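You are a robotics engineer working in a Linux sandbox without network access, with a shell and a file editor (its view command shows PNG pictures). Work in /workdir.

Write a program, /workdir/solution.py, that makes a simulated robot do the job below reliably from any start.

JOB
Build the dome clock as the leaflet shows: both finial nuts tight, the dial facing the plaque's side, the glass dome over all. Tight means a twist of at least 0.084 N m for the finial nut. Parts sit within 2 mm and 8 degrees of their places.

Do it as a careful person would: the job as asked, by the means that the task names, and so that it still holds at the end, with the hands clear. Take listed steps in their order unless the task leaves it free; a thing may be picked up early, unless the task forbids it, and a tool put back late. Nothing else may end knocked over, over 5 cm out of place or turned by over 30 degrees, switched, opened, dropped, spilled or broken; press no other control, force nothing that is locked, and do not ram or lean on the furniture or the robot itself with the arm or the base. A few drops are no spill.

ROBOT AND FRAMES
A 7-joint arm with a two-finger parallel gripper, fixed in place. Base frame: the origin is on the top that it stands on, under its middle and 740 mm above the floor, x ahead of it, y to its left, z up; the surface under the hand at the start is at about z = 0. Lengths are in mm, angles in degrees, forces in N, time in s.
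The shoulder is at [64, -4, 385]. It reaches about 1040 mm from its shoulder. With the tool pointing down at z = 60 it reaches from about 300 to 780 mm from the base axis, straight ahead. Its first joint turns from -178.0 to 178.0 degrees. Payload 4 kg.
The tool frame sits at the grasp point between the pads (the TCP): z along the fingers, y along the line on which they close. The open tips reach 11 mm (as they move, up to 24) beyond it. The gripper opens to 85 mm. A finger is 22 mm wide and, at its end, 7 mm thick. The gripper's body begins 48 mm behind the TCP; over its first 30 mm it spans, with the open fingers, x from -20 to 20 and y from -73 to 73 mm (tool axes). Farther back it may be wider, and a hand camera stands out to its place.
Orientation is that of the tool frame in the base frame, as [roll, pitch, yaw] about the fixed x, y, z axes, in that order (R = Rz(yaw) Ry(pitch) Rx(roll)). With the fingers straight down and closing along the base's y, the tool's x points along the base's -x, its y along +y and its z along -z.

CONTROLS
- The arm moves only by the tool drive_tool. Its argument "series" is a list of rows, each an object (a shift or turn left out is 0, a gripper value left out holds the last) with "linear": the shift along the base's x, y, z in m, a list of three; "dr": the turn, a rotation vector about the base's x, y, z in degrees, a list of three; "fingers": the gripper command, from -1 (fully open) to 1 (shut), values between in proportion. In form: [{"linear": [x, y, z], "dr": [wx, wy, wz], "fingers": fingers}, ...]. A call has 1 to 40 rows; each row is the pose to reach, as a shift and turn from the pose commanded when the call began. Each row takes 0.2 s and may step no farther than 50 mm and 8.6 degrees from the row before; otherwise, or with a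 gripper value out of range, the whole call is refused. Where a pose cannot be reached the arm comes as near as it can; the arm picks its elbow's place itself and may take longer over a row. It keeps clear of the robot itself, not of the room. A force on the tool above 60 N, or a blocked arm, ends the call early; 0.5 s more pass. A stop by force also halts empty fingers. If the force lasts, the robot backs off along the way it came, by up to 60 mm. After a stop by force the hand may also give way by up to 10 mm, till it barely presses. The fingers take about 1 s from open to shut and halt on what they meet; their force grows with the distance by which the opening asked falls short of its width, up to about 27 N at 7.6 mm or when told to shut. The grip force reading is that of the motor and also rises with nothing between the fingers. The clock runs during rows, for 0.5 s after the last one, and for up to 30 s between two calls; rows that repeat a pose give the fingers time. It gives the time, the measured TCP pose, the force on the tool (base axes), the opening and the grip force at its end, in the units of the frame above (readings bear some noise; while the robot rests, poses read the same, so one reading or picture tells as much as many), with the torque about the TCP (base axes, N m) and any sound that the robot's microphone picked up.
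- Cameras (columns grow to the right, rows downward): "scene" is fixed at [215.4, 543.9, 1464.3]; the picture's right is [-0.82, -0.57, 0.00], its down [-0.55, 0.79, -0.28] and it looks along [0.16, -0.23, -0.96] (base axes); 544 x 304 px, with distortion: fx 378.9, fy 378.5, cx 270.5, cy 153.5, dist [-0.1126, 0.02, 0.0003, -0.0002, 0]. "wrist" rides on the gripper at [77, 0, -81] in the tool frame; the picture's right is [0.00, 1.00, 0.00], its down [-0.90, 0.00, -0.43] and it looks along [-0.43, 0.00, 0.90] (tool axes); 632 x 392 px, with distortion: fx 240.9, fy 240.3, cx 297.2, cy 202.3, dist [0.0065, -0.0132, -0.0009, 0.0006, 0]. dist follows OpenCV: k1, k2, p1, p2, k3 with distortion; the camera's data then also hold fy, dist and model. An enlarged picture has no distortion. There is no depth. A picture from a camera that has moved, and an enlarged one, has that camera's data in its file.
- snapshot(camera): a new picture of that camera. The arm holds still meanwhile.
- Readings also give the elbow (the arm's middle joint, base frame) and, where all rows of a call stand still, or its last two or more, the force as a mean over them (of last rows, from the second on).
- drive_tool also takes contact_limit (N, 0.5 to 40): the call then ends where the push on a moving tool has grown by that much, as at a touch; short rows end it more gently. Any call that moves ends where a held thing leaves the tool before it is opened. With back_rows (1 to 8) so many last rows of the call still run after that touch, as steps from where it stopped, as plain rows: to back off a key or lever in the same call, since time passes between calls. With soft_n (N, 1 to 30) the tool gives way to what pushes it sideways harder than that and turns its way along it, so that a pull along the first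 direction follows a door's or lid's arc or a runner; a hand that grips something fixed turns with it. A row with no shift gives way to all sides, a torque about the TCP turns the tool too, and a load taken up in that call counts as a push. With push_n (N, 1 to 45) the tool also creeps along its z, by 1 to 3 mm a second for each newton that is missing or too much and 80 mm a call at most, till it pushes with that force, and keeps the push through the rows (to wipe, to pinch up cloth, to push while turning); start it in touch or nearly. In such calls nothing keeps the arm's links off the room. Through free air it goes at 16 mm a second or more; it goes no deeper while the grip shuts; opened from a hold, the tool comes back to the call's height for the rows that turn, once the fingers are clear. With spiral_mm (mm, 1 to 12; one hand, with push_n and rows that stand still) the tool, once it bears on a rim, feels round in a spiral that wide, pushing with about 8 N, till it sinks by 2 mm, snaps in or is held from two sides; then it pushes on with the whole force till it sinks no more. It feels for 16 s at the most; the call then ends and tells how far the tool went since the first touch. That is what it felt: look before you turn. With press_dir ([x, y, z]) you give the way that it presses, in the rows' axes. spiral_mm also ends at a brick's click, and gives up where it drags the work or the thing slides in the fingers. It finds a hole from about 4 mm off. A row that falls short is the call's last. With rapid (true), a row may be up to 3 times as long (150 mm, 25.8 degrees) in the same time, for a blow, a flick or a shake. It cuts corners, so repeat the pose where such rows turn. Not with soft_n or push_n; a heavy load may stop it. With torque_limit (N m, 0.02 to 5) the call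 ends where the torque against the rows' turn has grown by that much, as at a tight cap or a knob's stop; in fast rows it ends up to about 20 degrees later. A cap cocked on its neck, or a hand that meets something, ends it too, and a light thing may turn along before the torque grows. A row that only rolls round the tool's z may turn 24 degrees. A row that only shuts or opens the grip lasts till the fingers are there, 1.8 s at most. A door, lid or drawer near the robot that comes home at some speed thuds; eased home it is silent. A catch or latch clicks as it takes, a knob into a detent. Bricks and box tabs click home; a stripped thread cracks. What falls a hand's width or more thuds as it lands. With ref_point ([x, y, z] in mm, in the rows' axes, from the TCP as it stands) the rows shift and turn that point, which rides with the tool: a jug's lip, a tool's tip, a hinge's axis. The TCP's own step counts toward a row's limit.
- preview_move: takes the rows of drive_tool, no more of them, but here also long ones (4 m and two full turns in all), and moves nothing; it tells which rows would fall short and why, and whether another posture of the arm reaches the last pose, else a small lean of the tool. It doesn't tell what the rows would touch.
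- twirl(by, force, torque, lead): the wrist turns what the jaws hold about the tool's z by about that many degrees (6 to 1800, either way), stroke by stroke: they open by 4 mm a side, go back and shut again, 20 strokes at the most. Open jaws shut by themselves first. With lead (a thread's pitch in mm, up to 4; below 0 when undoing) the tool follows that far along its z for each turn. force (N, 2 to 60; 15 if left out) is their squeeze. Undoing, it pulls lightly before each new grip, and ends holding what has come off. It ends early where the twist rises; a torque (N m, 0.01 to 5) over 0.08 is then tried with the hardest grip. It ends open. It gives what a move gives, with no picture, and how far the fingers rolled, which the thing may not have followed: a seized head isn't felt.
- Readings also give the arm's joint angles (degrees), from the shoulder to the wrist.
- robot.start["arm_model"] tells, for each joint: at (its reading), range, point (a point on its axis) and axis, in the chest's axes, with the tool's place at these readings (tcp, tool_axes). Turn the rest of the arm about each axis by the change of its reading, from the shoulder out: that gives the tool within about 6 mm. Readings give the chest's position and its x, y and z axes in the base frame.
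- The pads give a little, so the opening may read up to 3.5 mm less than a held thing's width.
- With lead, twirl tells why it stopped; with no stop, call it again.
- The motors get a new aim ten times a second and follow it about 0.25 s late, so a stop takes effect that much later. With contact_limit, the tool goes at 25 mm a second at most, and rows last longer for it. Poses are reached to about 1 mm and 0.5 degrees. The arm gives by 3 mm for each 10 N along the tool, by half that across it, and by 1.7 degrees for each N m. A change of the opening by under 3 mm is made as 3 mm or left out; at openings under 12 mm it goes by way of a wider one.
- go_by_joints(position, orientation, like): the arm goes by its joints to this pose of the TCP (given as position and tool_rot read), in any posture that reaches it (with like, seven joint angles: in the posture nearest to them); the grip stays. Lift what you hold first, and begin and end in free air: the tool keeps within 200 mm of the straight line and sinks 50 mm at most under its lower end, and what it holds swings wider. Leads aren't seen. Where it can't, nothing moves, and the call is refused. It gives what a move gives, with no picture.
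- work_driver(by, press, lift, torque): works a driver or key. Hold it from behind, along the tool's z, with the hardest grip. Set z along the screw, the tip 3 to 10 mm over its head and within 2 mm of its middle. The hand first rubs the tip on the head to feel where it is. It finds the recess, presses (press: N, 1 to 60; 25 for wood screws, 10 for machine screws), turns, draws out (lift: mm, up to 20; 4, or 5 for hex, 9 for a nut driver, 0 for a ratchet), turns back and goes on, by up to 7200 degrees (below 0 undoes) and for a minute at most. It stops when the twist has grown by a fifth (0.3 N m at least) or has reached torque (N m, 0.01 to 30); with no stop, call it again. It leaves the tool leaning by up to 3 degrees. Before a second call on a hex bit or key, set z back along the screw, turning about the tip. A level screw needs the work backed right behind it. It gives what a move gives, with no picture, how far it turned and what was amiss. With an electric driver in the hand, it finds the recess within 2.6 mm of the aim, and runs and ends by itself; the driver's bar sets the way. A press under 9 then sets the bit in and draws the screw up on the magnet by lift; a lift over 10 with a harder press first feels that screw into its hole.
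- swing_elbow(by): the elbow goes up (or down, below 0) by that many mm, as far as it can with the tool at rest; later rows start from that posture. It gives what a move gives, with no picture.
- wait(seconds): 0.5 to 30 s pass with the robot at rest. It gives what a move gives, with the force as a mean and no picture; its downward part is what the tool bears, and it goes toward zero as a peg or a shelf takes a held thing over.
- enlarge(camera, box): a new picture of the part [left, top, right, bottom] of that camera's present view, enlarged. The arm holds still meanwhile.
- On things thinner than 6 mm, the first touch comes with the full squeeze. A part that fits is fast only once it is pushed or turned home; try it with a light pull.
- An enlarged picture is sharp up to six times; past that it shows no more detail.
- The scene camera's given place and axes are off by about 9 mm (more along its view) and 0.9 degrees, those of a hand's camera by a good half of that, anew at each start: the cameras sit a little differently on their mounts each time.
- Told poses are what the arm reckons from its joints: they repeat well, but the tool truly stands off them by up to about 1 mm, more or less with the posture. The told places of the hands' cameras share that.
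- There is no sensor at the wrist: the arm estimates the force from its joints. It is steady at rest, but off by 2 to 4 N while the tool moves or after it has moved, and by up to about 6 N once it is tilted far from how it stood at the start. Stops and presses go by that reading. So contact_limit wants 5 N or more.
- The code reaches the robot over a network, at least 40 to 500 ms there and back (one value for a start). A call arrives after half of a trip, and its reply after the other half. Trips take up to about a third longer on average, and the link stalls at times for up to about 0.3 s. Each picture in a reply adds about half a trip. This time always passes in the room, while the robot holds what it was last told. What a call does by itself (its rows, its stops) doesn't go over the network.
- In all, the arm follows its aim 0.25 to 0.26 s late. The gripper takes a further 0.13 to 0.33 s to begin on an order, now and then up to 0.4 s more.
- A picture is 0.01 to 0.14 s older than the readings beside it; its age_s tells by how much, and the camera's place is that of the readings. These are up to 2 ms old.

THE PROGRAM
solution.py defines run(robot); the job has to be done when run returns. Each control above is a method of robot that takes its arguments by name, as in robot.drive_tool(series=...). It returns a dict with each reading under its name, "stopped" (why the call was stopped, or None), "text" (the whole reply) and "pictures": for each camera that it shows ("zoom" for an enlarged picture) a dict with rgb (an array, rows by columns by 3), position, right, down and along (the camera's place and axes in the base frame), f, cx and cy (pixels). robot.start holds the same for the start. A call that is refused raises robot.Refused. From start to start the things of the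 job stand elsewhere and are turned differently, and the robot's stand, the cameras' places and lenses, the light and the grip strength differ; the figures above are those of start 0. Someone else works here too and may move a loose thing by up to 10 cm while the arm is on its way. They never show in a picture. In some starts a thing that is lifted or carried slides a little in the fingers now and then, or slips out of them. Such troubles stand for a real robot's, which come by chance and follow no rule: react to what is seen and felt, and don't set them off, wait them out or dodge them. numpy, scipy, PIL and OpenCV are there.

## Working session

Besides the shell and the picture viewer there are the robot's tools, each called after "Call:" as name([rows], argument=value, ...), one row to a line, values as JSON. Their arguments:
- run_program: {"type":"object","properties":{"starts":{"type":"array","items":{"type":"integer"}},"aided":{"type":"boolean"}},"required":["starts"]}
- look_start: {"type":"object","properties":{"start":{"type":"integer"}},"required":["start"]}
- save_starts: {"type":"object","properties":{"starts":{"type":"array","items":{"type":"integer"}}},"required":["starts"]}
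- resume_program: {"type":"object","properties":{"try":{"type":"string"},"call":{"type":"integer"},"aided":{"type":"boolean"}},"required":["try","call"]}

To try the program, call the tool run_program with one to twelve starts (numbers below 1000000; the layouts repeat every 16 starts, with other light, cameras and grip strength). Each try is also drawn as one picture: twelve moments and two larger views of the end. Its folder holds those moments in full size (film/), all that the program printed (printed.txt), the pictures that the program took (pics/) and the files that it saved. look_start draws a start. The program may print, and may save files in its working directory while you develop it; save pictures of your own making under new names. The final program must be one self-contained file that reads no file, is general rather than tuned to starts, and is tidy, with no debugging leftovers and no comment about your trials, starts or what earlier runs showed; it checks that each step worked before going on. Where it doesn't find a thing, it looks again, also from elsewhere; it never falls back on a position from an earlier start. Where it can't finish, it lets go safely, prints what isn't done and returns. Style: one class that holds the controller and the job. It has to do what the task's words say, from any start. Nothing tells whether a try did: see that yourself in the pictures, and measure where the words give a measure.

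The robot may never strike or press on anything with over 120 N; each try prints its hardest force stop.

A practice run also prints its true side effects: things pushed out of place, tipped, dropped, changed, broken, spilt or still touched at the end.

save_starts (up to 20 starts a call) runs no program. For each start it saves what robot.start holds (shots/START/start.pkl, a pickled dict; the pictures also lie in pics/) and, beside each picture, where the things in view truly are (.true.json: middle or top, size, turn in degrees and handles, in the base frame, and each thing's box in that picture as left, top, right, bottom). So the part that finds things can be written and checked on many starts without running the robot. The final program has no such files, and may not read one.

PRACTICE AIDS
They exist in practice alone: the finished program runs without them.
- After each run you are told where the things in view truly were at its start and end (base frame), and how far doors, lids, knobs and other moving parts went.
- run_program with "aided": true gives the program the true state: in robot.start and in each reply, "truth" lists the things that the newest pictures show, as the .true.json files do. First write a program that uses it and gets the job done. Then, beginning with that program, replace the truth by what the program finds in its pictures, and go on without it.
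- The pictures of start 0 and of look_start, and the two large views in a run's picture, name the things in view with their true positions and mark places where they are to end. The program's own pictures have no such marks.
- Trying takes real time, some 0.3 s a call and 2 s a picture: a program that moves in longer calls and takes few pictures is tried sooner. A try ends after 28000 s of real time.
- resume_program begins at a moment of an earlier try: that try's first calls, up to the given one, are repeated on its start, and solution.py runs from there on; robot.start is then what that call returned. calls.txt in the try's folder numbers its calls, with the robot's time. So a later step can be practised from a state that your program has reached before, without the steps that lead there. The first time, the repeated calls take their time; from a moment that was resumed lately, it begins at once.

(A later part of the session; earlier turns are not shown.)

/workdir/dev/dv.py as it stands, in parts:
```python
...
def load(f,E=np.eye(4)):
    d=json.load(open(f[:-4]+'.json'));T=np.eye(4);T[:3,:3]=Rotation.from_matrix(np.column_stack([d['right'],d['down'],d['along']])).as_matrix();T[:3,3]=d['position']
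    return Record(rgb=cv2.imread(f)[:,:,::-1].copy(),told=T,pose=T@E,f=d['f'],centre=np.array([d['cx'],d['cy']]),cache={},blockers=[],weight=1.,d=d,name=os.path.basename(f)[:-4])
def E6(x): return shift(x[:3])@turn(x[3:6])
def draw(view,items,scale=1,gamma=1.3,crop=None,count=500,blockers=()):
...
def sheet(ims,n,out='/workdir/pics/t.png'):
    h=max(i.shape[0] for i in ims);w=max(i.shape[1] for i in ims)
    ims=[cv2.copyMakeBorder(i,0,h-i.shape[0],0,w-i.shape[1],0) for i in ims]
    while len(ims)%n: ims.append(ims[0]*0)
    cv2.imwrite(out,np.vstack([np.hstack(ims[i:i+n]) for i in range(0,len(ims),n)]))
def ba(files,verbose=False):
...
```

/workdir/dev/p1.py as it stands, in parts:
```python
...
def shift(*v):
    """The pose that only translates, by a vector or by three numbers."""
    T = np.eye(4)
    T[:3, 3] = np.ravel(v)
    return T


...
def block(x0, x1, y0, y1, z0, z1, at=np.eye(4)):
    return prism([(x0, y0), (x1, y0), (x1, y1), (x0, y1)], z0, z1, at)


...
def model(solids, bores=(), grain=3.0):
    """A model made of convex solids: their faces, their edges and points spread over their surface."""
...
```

```bash
cd /workdir && cat dev/p3.py && cat dev/dv.py && cat dev/t1.py
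```

```text
# --------------------------------------------------------------------------------------- vision

def project(view, points):
    """The pixels and depths at which a view shows points."""
    local = (np.asarray(points, float) - view.pose[:3, 3]) @ view.pose[:3, :3]
    depth = np.maximum(local[..., 2], 1e-3)
    return local[..., :2] * (view.f / depth)[..., None] + view.centre, depth


def rays(view, pixels):
    flat = (np.asarray(pixels, float) - view.centre) / view.f
    return np.concatenate([flat, np.ones(flat.shape[:-1] + (1,))], axis=-1) @ view.pose[:3, :3].T


def inside(view, pixels, border=2):
    size = np.array(view.rgb.shape[1::-1])
    return np.all((pixels >= border) & (pixels < size - 1 - border), axis=-1)


def sample(image, pixels):
    """An image's values at an array of pixels with two leading axes."""
    return cv2.remap(image, pixels.astype(np.float32), None, cv2.INTER_LINEAR, borderMode=cv2.BORDER_REPLICATE)


def channels(view, blur):
    """Brightness and two colour differences of a view, smoothed."""
    blur = round(2 * max(blur, 0.5) ** 0.5) ** 2 / 4
    if blur not in view.cache:
        mix = np.array([[0.2, 0.25, 0.15], [0.0, 0.9, -0.9], [0.7, -0.7, 0.0]], np.float32)
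        view.cache[blur] = cv2.GaussianBlur(view.rgb.astype(np.float32) @ mix.T, (0, 0), max(blur, 0.7))
    return view.cache[blur]


def outline(shape, T, view, blockers=(), count=200):
    """Points on those edges of a model that a view can show, with the edges' directions, in the model's frame."""
    eye = carry(inverse(T), view.pose[:3, 3])
    sight = eye - shape.a
    sight /= np.linalg.norm(sight, axis=1, keepdims=True)
    left, right = np.sum(sight * shape.left, axis=1), np.sum(sight * shape.right, axis=1)
    shown = np.nonzero((left * right < 0) | (shape.sharp & (np.minimum(left, right) > 0.05)))[0]
    span = shape.b[shown] - shape.a[shown]
    length = np.linalg.norm(np.cross(span, sight[shown]), axis=1) + 1e-9
    total = np.cumsum(length)
    marks = (np.arange(count) + 0.5) * total[-1] / count
    edge = np.searchsorted(total, marks)
    points = shape.b[shown[edge]] - span[edge] * ((total[edge] - marks) / length[edge])[:, None]
    keep = ~hidden(points, eye, shape, margin=-0.04, owner=shape.owner[shown[edge]])
    world = carry(T, points)
    keep &= inside(view, project(view, world)[0], 4)
    for other, at, margin in list(blockers) + view.blockers:
        if keep.any():
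            keep[keep] = ~hidden(world[keep], view.pose[:3, 3], other, at, margin)
    along = span[edge][keep]
    return points[keep], along / np.linalg.norm(along, axis=1, keepdims=True), total[-1] / count


def edge_geometry(view, T, points, along):
    """Pixels, depths and the unit normals in the picture of edge points."""
    pixels, depth = project(view, carry(T, points))
    tangent = project(view, carry(T, points + 0.05 * along))[0] - pixels
    tangent /= np.linalg.norm(tangent, axis=1, keepdims=True) + 1e-12
    return pixels, depth, tangent[:, ::-1] * [1, -1]


def find_edges(view, pixels, normal, reach):
    """For each pixel the offset along its normal, within about reach pixels, to the likeliest edge, and its strength."""
    step = max(0.7, reach / 5)
    image = channels(view, 0.8 * step)
    offsets = np.arange(-11, 12) * step
    line = pixels[:, None] + normal[:, None] * offsets[:, None]
    tangent = (normal[:, ::-1] * [1, -1] * 1.6 * step)[:, None]
    profile = sum(sample(image, line + k * tangent) for k in (-1, 0, 1)) / 3
    slope = np.linalg.norm(profile[:, 2:] - profile[:, :-2], axis=2) / (profile[:, 1:-1, 0] + 25)
    centre, before, after = slope[:, 1:-1], slope[:, :-2], slope[:, 2:]
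    offsets = offsets[2:-2]
    strength = centre ** 2 / (centre ** 2 + 0.07 ** 2) * ((centre >= before) & (centre > after))
    best = np.argmax(strength * np.sqrt(np.sqrt(centre)) * np.exp(-0.5 * (offsets / reach) ** 2), axis=1)
    rows = np.arange(len(best))
    a, b, c = before[rows, best], centre[rows, best], after[rows, best]
    fraction = np.clip(0.5 * (c - a) / np.maximum(2 * b - a - c, 1e-6), -0.5, 0.5)
    return offsets[best] + fraction * step, strength[rows, best]


def fit(shape, T, views, blockers=(), reaches=(1.2, 0.7, 0.35, 0.2), slack=(20, 20, 20, 60, 60, 60), prior=None,
        count=200):
    """Moves a model until its edges lie on the edges in the views.

    slack is how far the pose may plausibly differ from the prior, along and about the three axes.
    Returns the pose, the share of the model's edges that the views confirm, and the length confirmed.
    """
    prior = T if prior is None else prior
    stiffness = np.diag(1 / np.square(np.asarray(slack, float)))
    share = length = 0.0
    for reach in reaches:
        found = []
        for view in views:
            points, along, spacing = outline(shape, T, view, blockers, count)
            if len(points) >= 6:
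                pixels, depth, normal = edge_geometry(view, T, points, along)
                pixel = depth.mean() / view.f
                offset, strength = find_edges(view, pixels, normal, max(reach / pixel, 1.0))
                found.append((view, points, pixels + normal * offset[:, None], normal, strength, pixel, spacing))
        if not found:
            return T, 0.0, 0.0
        for narrowing in (1.0, 0.7, 0.5, 0.4):
            middle = carry(T, shape.middle)
            error = np.r_[carry(prior, shape.middle) - middle, twist(T, prior)]
            hessian, gradient, support = stiffness.copy(), stiffness @ error, []
            for view, points, target, normal, strength, pixel, spacing in found:
                world = carry(T, points)
                pixels, depth = project(view, world)
                miss = np.sum((target - pixels) * normal, axis=1) * depth / view.f
                slant = np.sum(normal * (pixels - view.centre), axis=1) / view.f
                push = np.column_stack([normal, -slant]) @ view.pose[:3, :3].T
                jacobian = np.hstack([push, np.radians(np.cross(world - middle, push))])
                width = max(reach * narrowing, 0.5 * pixel)
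                weight = strength / (1 + (miss / width) ** 2) ** 2 * view.weight * 40 / count / (0.08 + 0.3 * pixel) ** 2
                hessian += jacobian.T @ (jacobian * weight[:, None])
                gradient += jacobian.T @ (miss * weight)
                support.append((np.sum(strength * np.exp(-0.5 * (miss / (0.07 + 0.5 * pixel)) ** 2)), len(miss), spacing))
            step = np.linalg.solve(hessian, gradient)
            T = shift(middle + step[:3]) @ turn(step[3:]) @ shift(-middle) @ T
        hits, totals, spacings = np.array(support).T
        share, length = hits.sum() / totals.sum(), hits @ spacings / len(views)
    return T, share, length

import sys,glob,json,os
for f in ('p1','p2','p3'):
    if os.path.exists(f'/workdir/dev/{f}.py'): exec(open(f'/workdir/dev/{f}.py').read())
from scipy.optimize import least_squares
np.set_printoptions(suppress=True,precision=2,linewidth=170)
MOUNT=np.eye(4);MOUNT[:3,3]=[77.25,0,-81.2];MOUNT[:3,:3]=np.column_stack([Y,unit([-.9028,0,-.43]),unit([-.43,0,.9028])])
def load(f,E=np.eye(4)):
    d=json.load(open(f[:-4]+'.json'));T=np.eye(4);T[:3,:3]=Rotation.from_matrix(np.column_stack([d['right'],d['down'],d['along']])).as_matrix();T[:3,3]=d['position']
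    return Record(rgb=cv2.imread(f)[:,:,::-1].copy(),told=T,pose=T@E,f=d['f'],centre=np.array([d['cx'],d['cy']]),cache={},blockers=[],weight=1.,d=d,name=os.path.basename(f)[:-4])
def E6(x): return shift(x[:3])@turn(x[3:6])
def draw(view,items,scale=1,gamma=1.3,crop=None,count=500,blockers=()):
    im=(255*(view.rgb[:,:,::-1]/255.)**(1/gamma)).astype('u1');im=cv2.resize(im,None,fx=scale,fy=scale,interpolation=cv2.INTER_CUBIC);allp=[]
    for shape,T in items:
        p,_,_=outline(shape,T,view,blockers,count)
        px=(project(view,carry(T,p))[0]+.5)*scale-.5;allp+=list(px)
        for u in px: cv2.circle(im,(int(u[0]*16),int(u[1]*16)),10,(255,0,200),-1,cv2.LINE_AA,4)
    if crop and allp:
        c=(np.min(allp,0)+np.max(allp,0))/2;im=cv2.getRectSubPix(im,crop,tuple(map(float,c)))
    cv2.putText(im,getattr(view,'name',''),(3,12),0,.4,(255,255,0),1)
    return im
def sheet(ims,n,out='/workdir/pics/t.png'):
    h=max(i.shape[0] for i in ims);w=max(i.shape[1] for i in ims)
    ims=[cv2.copyMakeBorder(i,0,h-i.shape[0],0,w-i.shape[1],0) for i in ims]
    while len(ims)%n: ims.append(ims[0]*0)
    cv2.imwrite(out,np.vstack([np.hstack(ims[i:i+n]) for i in range(0,len(ims),n)]))
def ba(files,verbose=False):
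    V=[load(f) for f in files];sift=cv2.SIFT_create(1200,contrastThreshold=0.01,enable_precise_upscale=True);K=[]
    for v in V:
        k,d=sift.detectAndCompute(cv2.cvtColor(v.rgb,cv2.COLOR_RGB2GRAY),None);K.append((np.array([p.pt for p in k]),d))
    M=[]
    def setp(x):
        for i,v in enumerate(V):
            v.pose=v.told@E6(x)
            if len(x)>6: e=x[6+6*i:12+6*i];v.pose=shift(e[:3])@placed(turn(e[3:])@v.pose,v.pose[:3,3])
    def epi(i,j,a,b):
        ra,rb=rays(V[i],a),rays(V[j],b);t=V[j].pose[:3,3]-V[i].pose[:3,3]
        n=np.cross(t,ra);n/=np.linalg.norm(n,axis=1,keepdims=True);return np.sum(n*rb,1)/np.linalg.norm(rb,axis=1)*V[j].f
    def gnd(i,a,z=0):
        r=rays(V[i],a);o=V[i].pose[:3,3];return o+r*((z-o[2])/r[:,2:])
    for i in range(len(V)):
        for j in range(i):
            m=cv2.BFMatcher().knnMatch(K[i][1],K[j][1],k=2);m=[a for a,b in m if a.distance<.75*b.distance]
            if len(m)<12: continue
            a=K[i][0][[q.queryIdx for q in m]];b=K[j][0][[q.trainIdx for q in m]]
            ok=np.linalg.norm(gnd(i,a)-gnd(j,b),axis=1)<30
            if ok.sum()<12: continue
            H,inl=cv2.findHomography(a[ok],b[ok],cv2.RANSAC,.7);inl=inl.ravel()>0
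            if inl.sum()>=12: M.append((i,j,a[ok][inl][:60],b[ok][inl][:60]))
    def res(x):
        setp(x);r=[(project(V[j],gnd(i,a))[0]-b).ravel()/.4 for i,j,a,b in M]
        return np.concatenate(r+[(x[6:].reshape(-1,6)/[.2,.2,.2,.03,.03,.03]).ravel()*3])
    r=least_squares(res,np.zeros(6),loss='cauchy',f_scale=3);x1=r.x
    r=least_squares(res,np.r_[r.x,np.zeros(6*len(V))],loss='cauchy',f_scale=2,max_nfev=15)
    if verbose: print(len(M),x1,'\n',r.x[:6],np.median(abs(r.fun))*.4);print(r.x[6:].reshape(-1,6).std(0))
    return r.x[:6]
exec(open('/workdir/dev/dv.py').read())
out={}
for R in sys.argv[1:]:
    out[R]=ba(sorted(glob.glob(R+'/c?.png'))+sorted(glob.glob(R+'/s?[ab].png')),True).tolist()
    json.dump(out[R],open(R+'/ba.json','w'))
    g=[]
    for f in sorted(glob.glob(R+'/[cs]?.png')):
        v=load(f);T=shift(v.d['tp']);T[:3,:3]=Rotation.from_euler('xyz',v.d['tr'],degrees=True).as_matrix();M=inverse(T)@v.told;g.append(np.r_[M[:3,3],twist(MOUNT,M)])
    print('mount',np.mean(g,0),np.std(g,0))
```

```bash
cd /workdir && cat dev/common.py && cat dev/col1.py && cat show_truth.py && cat dev/tile.py
```

```text
import numpy as np, cv2, pickle, json, time
from scipy.spatial.transform import Rotation as Rot

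def Rm(rpy): return Rot.from_euler('xyz', rpy, degrees=True).as_matrix()
def unit(v):
    v=np.asarray(v,float); return v/np.linalg.norm(v)
def Rz(a):
    return Rot.from_euler('z',a,degrees=True).as_matrix()
def down(yaw):
    # tool x points along heading yaw
    c,s=np.cos(np.radians(yaw)),np.sin(np.radians(yaw))
    x=np.array([c,s,0]);z=np.array([0,0,-1.]);return np.column_stack([x,np.cross(z,x),z])
CAM_P=np.array([77.,0,-81]); CAM_R=np.column_stack([[0,1,0],unit([-0.9028,0,-0.43]),unit([-0.43,0,0.9028])])
class Arm:
    def __init__(s,robot):
        s.r=robot; s.last=robot.start
        s.p=np.array(s.last['position'],float); s.R=Rm(s.last['tool_rot']); s.n=0
    def take(s,rep):
        s.last=rep; s.p=np.array(rep['position'],float); s.R=Rm(rep['tool_rot']); return rep
    def grip(s,f,n=1):
        return s.take(s.r.drive_tool(series=[{'fingers':f}]*n))
    def rows(s,p,R,step=45,ang=8,fingers=None):
        d=np.asarray(p,float)-s.p; w=Rot.from_matrix(R@s.R.T).as_rotvec(degrees=True)
        n=int(max(1,np.ceil(np.linalg.norm(d)/step),np.ceil(np.linalg.norm(w)/ang)))
        return d,w,n
    def move(s,p,R=None,step=45,ang=8,fingers=None,**kw):
        R=s.R if R is None else R
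        while True:
            d,w,n=s.rows(p,R,step,ang)
            m=min(n,40)
            ser=[{'linear':list(d*(i+1)/n/1000),'dr':list(w*(i+1)/n)} for i in range(m)]
            if fingers is not None:
                for q in ser:q['fingers']=fingers
            rep=s.take(s.r.drive_tool(series=ser,**kw))
            if rep['stopped']:
                s.p=np.array(rep['position'],float); s.R=Rm(rep['tool_rot']); return rep
            if m==n: return rep
    def cam_to(s,eye,target,right_hint):
        a=unit(np.asarray(target,float)-eye); r=unit(right_hint-a*np.dot(right_hint,a)); dn=np.cross(a,r)
        R=np.column_stack([r,dn,a])@CAM_R.T
        return np.asarray(eye,float)-R@CAM_P,R
def save(name,pic,extra=None):
    cv2.imwrite(name+'.png',pic['rgb'][:,:,::-1])
    d={k:(np.asarray(v).tolist() if k!='model' else v) for k,v in pic.items() if k!='rgb'}
    if extra: d.update(extra)
    json.dump(d,open(name+'.json','w'))
def proj(pic,P):
    d=np.asarray(P,float)-pic['position']
    return np.array([pic['cx']+pic['f']*d@pic['right']/(d@pic['along']), pic['cy']+pic['f']*d@pic['down']/(d@pic['along'])])
def campic(a):
    p=np.array(a.last['position']);R=Rm(a.last['tool_rot']);C=R@CAM_R
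    return dict(position=p+R@CAM_P,right=C[:,0],down=C[:,1],along=C[:,2],f=240.9,cx=297.2,cy=202.3)
def zoom(a,P,name,k=6):
    u=proj(campic(a),P);w=632/k/2;h=392/k/2
    u=np.clip(u,[w,h],[632-w,392-h])
    rep=a.r.enlarge(camera='wrist',box=[int(u[0]-w),int(u[1]-h),int(u[0]+w),int(u[1]+h)])
    save(name,rep['pictures']['zoom'],dict(tp=a.last['position'],tr=a.last['tool_rot'],gap=a.last['finger_gap'])); return rep
def tilted(yaw,t):
    return down(yaw)@Rot.from_euler('y',t,degrees=True).as_matrix()
def rot(axis, deg): return Rot.from_rotvec(np.asarray(axis,float)*deg,degrees=True).as_matrix()
X,Y,Z=np.eye(3)
def posture(p,R,now):
    S=np.array([59.9,0,384.8]);L1,L2,L3=420.8,314.3,309.5
    w=p-R[:,2]*L3-S;d=np.linalg.norm(w)
    if not 255<d<728: return None
    q4=180-np.degrees(np.arccos((L1**2+L2**2-d*d)/(2*L1*L2)));best=None
    for q3 in (0,15,-15,30,-30,45,-45):
        v=Z*L1+rot(Z,-q3)@rot(Y,q4)@Z*L2;u2=w[0]**2+w[1]**2-v[1]**2
        if u2<=0: continue
        u=u2**.5;q1=np.degrees(np.arctan2(w[1],w[0])-np.arctan2(v[1],u));q2=np.degrees(np.arctan2(u,w[2])-np.arctan2(v[0],v[2]))
        M=(rot(Z,q1)@rot(Y,q2)@rot(Z,-q3)@rot(Y,q4)).T@R@np.diag([-1,-1,1.])
        a,b,c=Rot.from_matrix(M).as_euler('ZYZ',degrees=True)
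        for e in ((a,b,c),(a+180,-b,c+180)):
            q=(np.array([q1,q2,q3,q4,-e[0],e[1],-e[2]])+180)%360-180
            if abs(q[4])>160 or abs(q[5])>112 or abs(q[6])>165: continue
            cost=abs(q3)+.3*abs(q[4])+3*max(0,12-abs(q[5]))+.05*abs(q-now).sum()
            if best is None or cost<best[0]: best=(cost,q)
    return None if best is None else best[1]
def jump(a,p,R):
    q=posture(np.array(p,float),R,np.array(a.last['joint angles']))
    if q is None: print('unreach',p);return False
    try: a.take(a.r.go_by_joints(position=list(map(float,p)),orientation=list(Rot.from_matrix(R).as_euler('xyz',degrees=True)),like=list(q)))
    except a.r.Refused as e: print('refused',e,p,q);return False
    a.take(a.r.wait(seconds=.5))
    print('jump',q.round(),a.last['joint angles'],a.last['stopped'],a.last['clock'])
    return True
TR={}
def shot(a,name,box=None,cam='wrist'):
    rep=a.r.enlarge(camera=cam,box=box) if box else a.r.snapshot(camera=cam)
    for t in rep.get('truth',[]): TR[(t['name'],tuple(t['centre']))]=t
    pic=rep['pictures']['zoom' if box else cam]
    save(name,pic,dict(tp=a.last['position'],tr=a.last['tool_rot'],gap=a.last['finger_gap'],q=a.last['joint angles']))
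    return pic
def mat(pics):
    gx,gy=np.meshgrid(np.arange(-300,1100,5.),np.arange(-700,1000,5.));P=np.stack([gx,gy,0*gx],-1);g=[]
    for v in pics:
        d=P-v['position'];z=d@v['along'];u=(v['cx']+v['f']*(d@v['right'])/z).astype('f4');w=(v['cy']+v['f']*(d@v['down'])/z).astype('f4')
        im=np.log(cv2.GaussianBlur(v['rgb'].astype('f4'),(0,0),1.5)+10)
        m=cv2.remap(np.minimum(im[...,1]-im[...,0],2*(im[...,1]-im[...,2])+.25),u,w,1,borderValue=-1);m[z<50]=-1;g.append(m)
    g=np.max(g,0);top=np.sort(g.ravel())[-1000]
    m=cv2.morphologyEx((g>top-.12).astype('u1'),cv2.MORPH_OPEN,np.ones((4,4),'u1'))
    pts=P[m>0][:,:2].astype('f4');(c,sz,ang)=cv2.minAreaRect(pts)
    if sz[0]<sz[1]: ang+=90
    print('mat',top,np.round(c),np.round(sz),round(ang))
    return np.array([*c,0]),ang
def run(robot):
    a=Arm(robot)
    for t in robot.start.get('truth',[]): TR[(t['name'],tuple(t['centre']))]=t
    pics=[shot(a,'scene',[0,0,544,304],'scene'),shot(a,'w0',[0,0,632,392])]
    c,ang=mat(pics)
    a.move([a.p[0],a.p[1],370])
    def at(p,yaw):
        p=np.array(p,float);d=p[:2]-[60,0];r=np.linalg.norm(d);p[:2]=[60,0]+d*np.clip(r,300,640)/r
        return jump(a,p,down(yaw))
    az=np.degrees(np.arctan2(c[1],c[0]-60))
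    for i,y in enumerate((az+120,az,az-120)):
        at(c+[0,0,370],y);pics.append(shot(a,f'w{i+1}',[0,0,632,392]))
    c,ang=mat(pics)
    e=rot(Z,ang)@X
    if e[:2]@(c[:2]-[60,0])<0: e=-e
    n=np.cross(Z,e)
    if n[:2]@(c[:2]-[60,0])>0: n=-n
    hd=np.degrees(np.arctan2(n[1],n[0]));k=0
    for s,dy,off in ((-230,0,0),(0,0,0),(250,0,0),(250,180,100),(0,180,100),(-200,180,100)):
        if at(c+e*s+n*off+[0,0,320],hd+dy):
            shot(a,f's{k}a',[0,20,340,231]);shot(a,f's{k}b',[255,20,595,231]);shot(a,f's{k}w',[0,0,632,392])
        k+=1
    P=c+n*60+[0,0,310];k=0
    az=np.degrees(np.arctan2(P[1],P[0]-60))
    for d,y in (((0,0,0),-100),((0,0,0),-50),((0,0,0),0),((50,0,0),0),((0,50,0),0),((-50,0,0),0),((0,-50,0),0),((0,0,60),0),((0,0,0),50),((0,0,0),100)):
        at(P+d,az+y);shot(a,f'c{k}',[140,40,456,236]);k+=1
    for f in (-1,0,.8):
        a.grip(f);a.take(robot.wait(seconds=.5));shot(a,f'f{f}',[110,160,484,392])
        if f>0: shot(a,f'fz',[220,190,380,290])
    json.dump(list(TR.values()),open('truth.json','w'))
import json,sys
for s in range(16):
    t=json.load(open(f'shots/{s}/pics/000_scene.true.json'))['things']
    w=json.load(open(f'shots/{s}/pics/000_wrist.true.json'))['things']
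    print('--- start',s,len(t),len(w))
    for x in t:
        print('  ',x['name'].ljust(22),x['centre'],x['size'],'yaw',x['yaw'],'tilt',x['tilt'],x['foot_top_z'], [k for k in x if k not in('name','centre','size','yaw','tilt','foot_top_z','box')])
import sys,cv2,numpy as np,os
out=sys.argv[1];n=int(sys.argv[2]);sc=float(sys.argv[3]);fs=sys.argv[4:]
ims=[]
for f in fs:
    im=cv2.imread(f);im=cv2.resize(im,(int(632*sc),int(390*sc)),interpolation=cv2.INTER_AREA)
    if os.environ.get('FLIP'): im=im[::-1,::-1].copy()
    g=float(os.environ.get('G',1))
    if g!=1: im=(255*(im/255.)**(1/g)).astype(np.uint8)
    cv2.putText(im,os.path.basename(f)[:-4],(4,14),0,.5,(255,255,0),1);ims.append(im)
while len(ims)%n: ims.append(ims[0]*0)
cv2.imwrite(out,np.vstack([np.hstack(ims[i:i+n]) for i in range(0,len(ims),n)]))
```

View /workdir/start0/pics/000_scene.png

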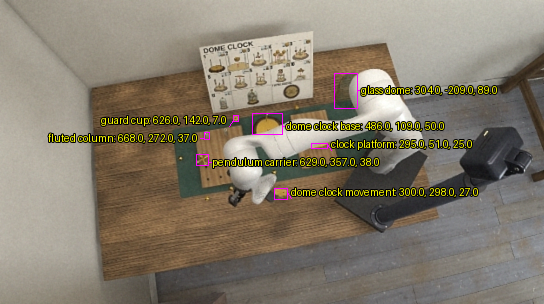

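```bash
cd /workdir && ls runs/006_start0 runs/005_start0 runs/007_start8 runs/009_start0 pics && python3 show_truth.py | head -18 && python3 dev/tile.py pics/t.png 3 0.8 runs/006_start0/*_180.png
```

```text
pics:
leaf.png
scenes0.png
scenes1.png
t.png
t2.png
t3.png

runs/005_start0:
L00.json
L00.png
L01.json
L01.png
L02.json
L02.png
L03.json
L03.png
L04.json
L04.png
L10.json
L10.png
L11.json
L11.png
L12.json
L12.png
L13.json
L13.png
L14.json
L14.png
L20.json
L20.png
L22.json
L22.png
L23.json
L23.png
L24.json
L24.png
calls.txt
film
film.png
pics
printed.txt
solution.py

runs/006_start0:
b1_180.json
b1_180.png
b1_90.json
b1_90.png
b2_180.json
b2_180.png
b2_90.json
b2_90.png
ball2_180.json
ball2_180.png
ball2_90.json
ball2_90.png
ball_180.json
ball_180.png
ball_90.json
ball_90.png
base_180.json
base_180.png
base_90.json
base_90.png
calls.txt
car_180.json
car_180.png
car_90.json
car_90.png
col_180.json
col_180.png
col_90.json
col_90.png
crest_180.json
crest_180.png
crest_90.json
crest_90.png
cup_180.json
cup_180.png
cup_90.json
cup_90.png
film
film.png
mov_180.json
mov_180.png
mov_90.json
mov_90.png
nut_180.json
nut_180.png
nut_90.json
nut_90.png
pics
pl_180.json
pl_180.png
pl_90.json
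pl_90.png
plat_180.json
plat_180.png
plat_90.json
plat_90.png
printed.txt
solution.py

runs/007_start8:
c00.json
c00.png
c01.json
c01.png
c02.json
c02.png
c03.json
c03.png
c04.json
c04.png
c05.json
c05.png
c06.json
c06.png
c07.json
c07.png
c08.json
c08.png
c09.json
c09.png
c10.json
c10.png
c11.json
c11.png
c12.json
c12.png
c13.json
c13.png
c14.json
c14.png
calls.txt
f-0.5.json
f-0.5.png
f-1.json
f-1.png
f0.5.json
f0.5.png
f0.8.json
f0.8.png
f0.json
f0.png
f1.json
f1.png
film
film.png
g0.json
g0.png
g180.json
g180.png
g45.json
g45.png
g90.json
g90.png
pics
printed.txt
solution.py

runs/009_start0:
ba.json
c0.json
c0.png
c1.json
c1.png
c2.json
c2.png
c3.json
c3.png
c4.json
c4.png
c5.json
c5.png
c6.json
c6.png
c7.json
c7.png
c8.json
c8.png
c9.json
c9.png
calls.txt
f-1.json
f-1.png
f0.8.json
f0.8.png
f0.json
f0.png
film
film.png
fz.json
fz.png
pics
printed.txt
s0a.json
s0a.png
s0b.json
s0b.png
s0w.json
s0w.png
s1a.json
s1a.png
s1b.json
s1b.png
s1w.json
s1w.png
s2a.json
s2a.png
s2b.json
s2b.png
s2w.json
s2w.png
s3a.json
s3a.png
s3b.json
s3b.png
s3w.json
s3w.png
s4a.json
s4a.png
s4b.json
s4b.png
s4w.json
s4w.png
s5a.json
s5a.png
s5b.json
s5b.png
s5w.json
s5w.png
scene.json
scene.png
solution.py
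truth.json
w0.json
w0.png
w1.json
w1.png
w2.json
w2.png
w3.json
w3.png
--- start 0 16 16
   dome clock base        [486.0, 109.0, 50.0] [128.0, 130.0, 99.0] yaw -45.0 tilt 0 [0.0, 99.0] []
   guard cup              [626.0, 142.0, 7.0] [23.0, 23.0, 13.0] yaw 10.0 tilt 0 [0.0, 13.0] []
   pendulum carrier       [629.0, 357.0, 38.0] [41.0, 41.0, 58.0] yaw 113.0 tilt 0 [9.0, 67.0] []
   pendulum ball          [706.0, 404.0, 8.0] [16.0, 16.0, 16.0] yaw -39.0 tilt 0 [0.0, 16.0] []
   pendulum ball          [370.0, 238.0, 8.0] [16.0, 16.0, 16.0] yaw 60.0 tilt 0 [0.0, 16.0] []
   pendulum ball          [523.0, 470.0, 8.0] [16.0, 16.0, 16.0] yaw 22.0 tilt 116 [-6.0, 21.0] []
   pendulum ball          [471.0, 386.0, 8.0] [16.0, 16.0, 16.0] yaw 162.0 tilt 0 [0.0, 16.0] []
   column plinth          [440.0, 239.0, 5.0] [16.0, 16.0, 10.0] yaw 80.0 tilt 0 [0.0, 10.0] []
   fluted column          [668.0, 272.0, 37.0] [11.0, 12.0, 56.0] yaw -135.0 tilt 0 [9.0, 65.0] []
   column plinth          [407.0, 194.0, 5.0] [16.0, 16.0, 10.0] yaw 137.0 tilt 0 [0.0, 10.0] []
   fluted column          [615.0, 219.0, 37.0] [11.0, 12.0, 56.0] yaw -135.0 tilt 0 [9.0, 65.0] []
   clock platform         [295.0, 51.0, 25.0] [94.0, 26.0, 12.0] yaw -135.0 tilt 0 [19.0, 31.0] []
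   dome clock movement    [300.0, 298.0, 27.0] [52.0, 29.0, 54.0] yaw -152.0 tilt 0 [0.0, 54.0] []
   dial crest             [307.0, -22.0, 27.0] [38.0, 4.0, 26.0] yaw -135.0 tilt 0 [14.0, 40.0] []
   glass dome             [304.0, -209.0, 89.0] [104.0, 106.0, 178.0] yaw -170.0 tilt 0 [0.0, 178.0] []
   finial nut             [453.0, -45.0, 7.0] [13.0, 14.0, 25.0] yaw -30.0 tilt 90 [0.0, 13.0] []
--- start 1 16 16Traceback (most recent call last):
  File "/workdir/show_truth.py", line 7, in <module>
    print('  ',x['name'].ljust(22),x['centre'],x['size'],'yaw',x['yaw'],'tilt',x['tilt'],x['foot_top_z'], [k for k in x if k not in('name','centre','size','yaw','tilt','foot_top_z','box')])
    ~~~~~^^^^^^^^^^^^^^^^^^^^^^^^^^^^^^^^^^^^^^^^^^^^^^^^^^^^^^^^^^^^^^^^^^^^^^^^^^^^^^^^^^^^^^^^^^^^^^^^^^^^^^^^^^^^^^^^^^^^^^^^^^^^^^^^^^^^^^^^^^^^^^^^^^^^^^^^^^^^^^^^^^^^^^^^^^^^^^^^^^^^
BrokenPipeError: [Errno 32] Broken pipe
```

```bash
cd /workdir && G=1.3 python3 dev/tile.py pics/t.png 3 0.8 runs/006_start0/{b1,b2,ball,base,car,col,crest,cup,nut,pl,plat}_180.png runs/006_start0/mov_90.png
```

```text
(no output)
```

View /workdir/pics/t.png

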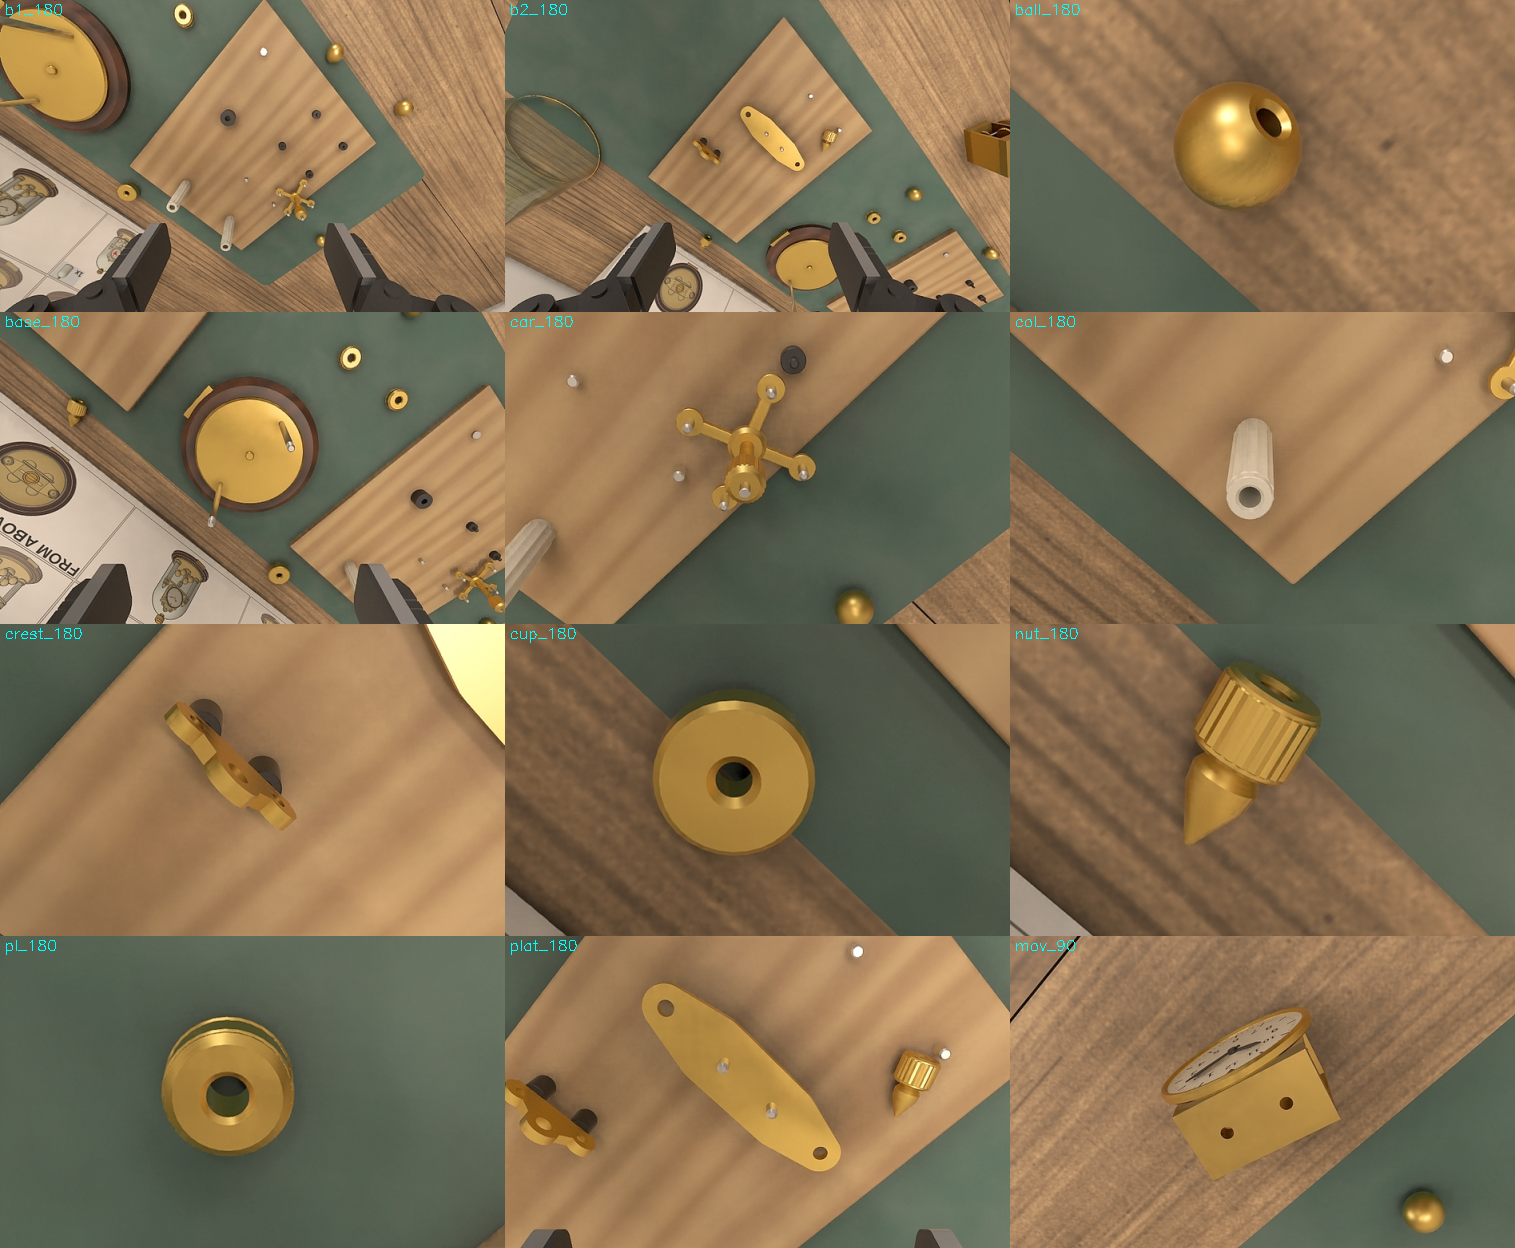

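View /workdir/pics/leaf.png

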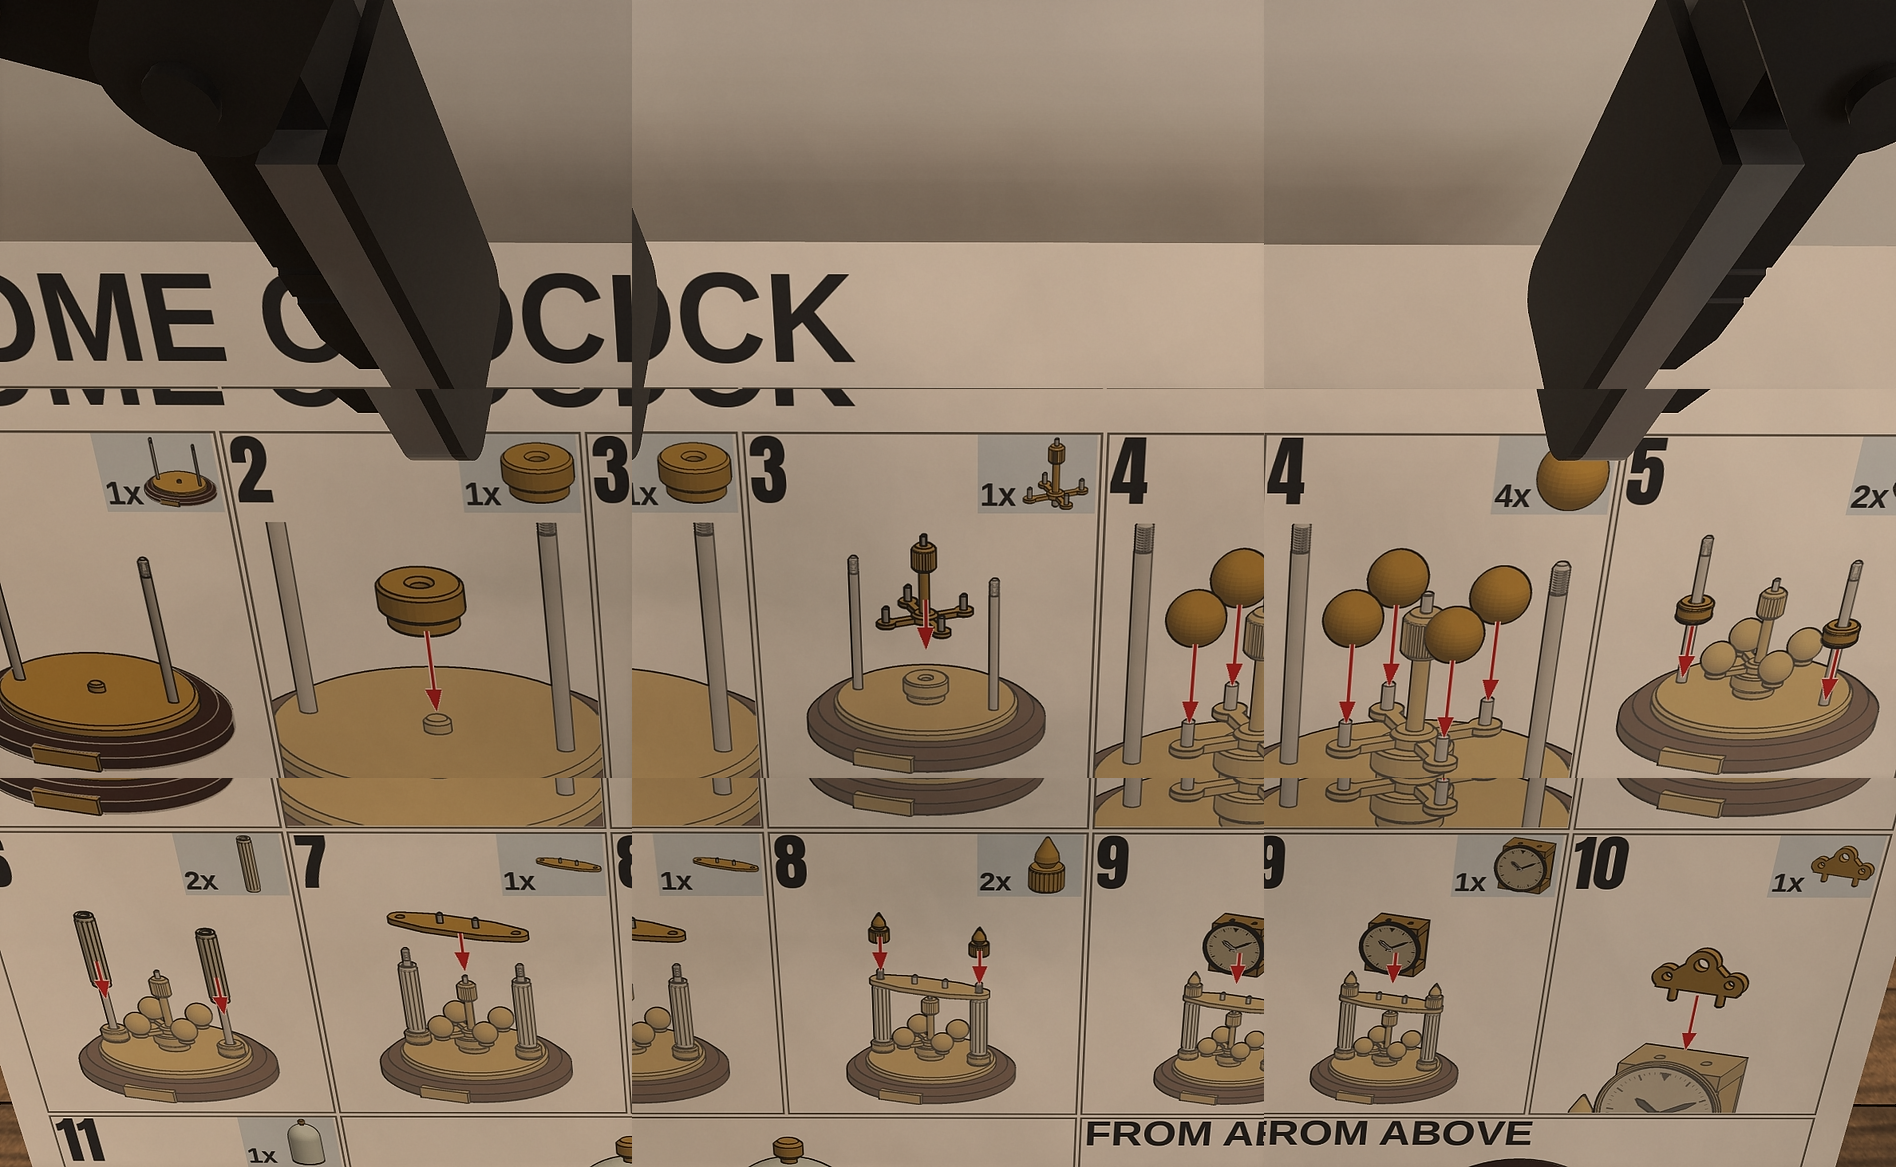

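```bash
cd /workdir && cat > dev/t2.py <<'E'
exec(open('/workdir/dev/dv.py').read())
def toolpose(v):
    T=shift(v.d['tp']);T[:3,:3]=Rotation.from_euler('xyz',v.d['tr'],degrees=True).as_matrix();return T
def pads(g):
    d=(85.4-g)/2;e=np.sqrt(57.5**2-(37-d)**2)-44
    return model([block(-11,11,s*(42.7-d),s*(50.2-d),-26.5+e,11+e) for s in (1,-1)])
ims=[]
for R in ['runs/009_start0','runs/009_start10']:
    E=E6(json.load(open(R+'/ba.json')))
    for f in ('f-1','f0','f0.8'):
        v=load(f'{R}/{f}.png',E);T=toolpose(v);print(v.d['gap'])
        ims.append(draw(v,[(pads(v.d['gap']),T)],1.5,2.2,count=200))
sheet([ims[i] for i in (0,3,1,4,2,5)],2)
E
python3 dev/t2.py
```

```text
85.1
42.2
9.0
85.2
42.5
9.2
```

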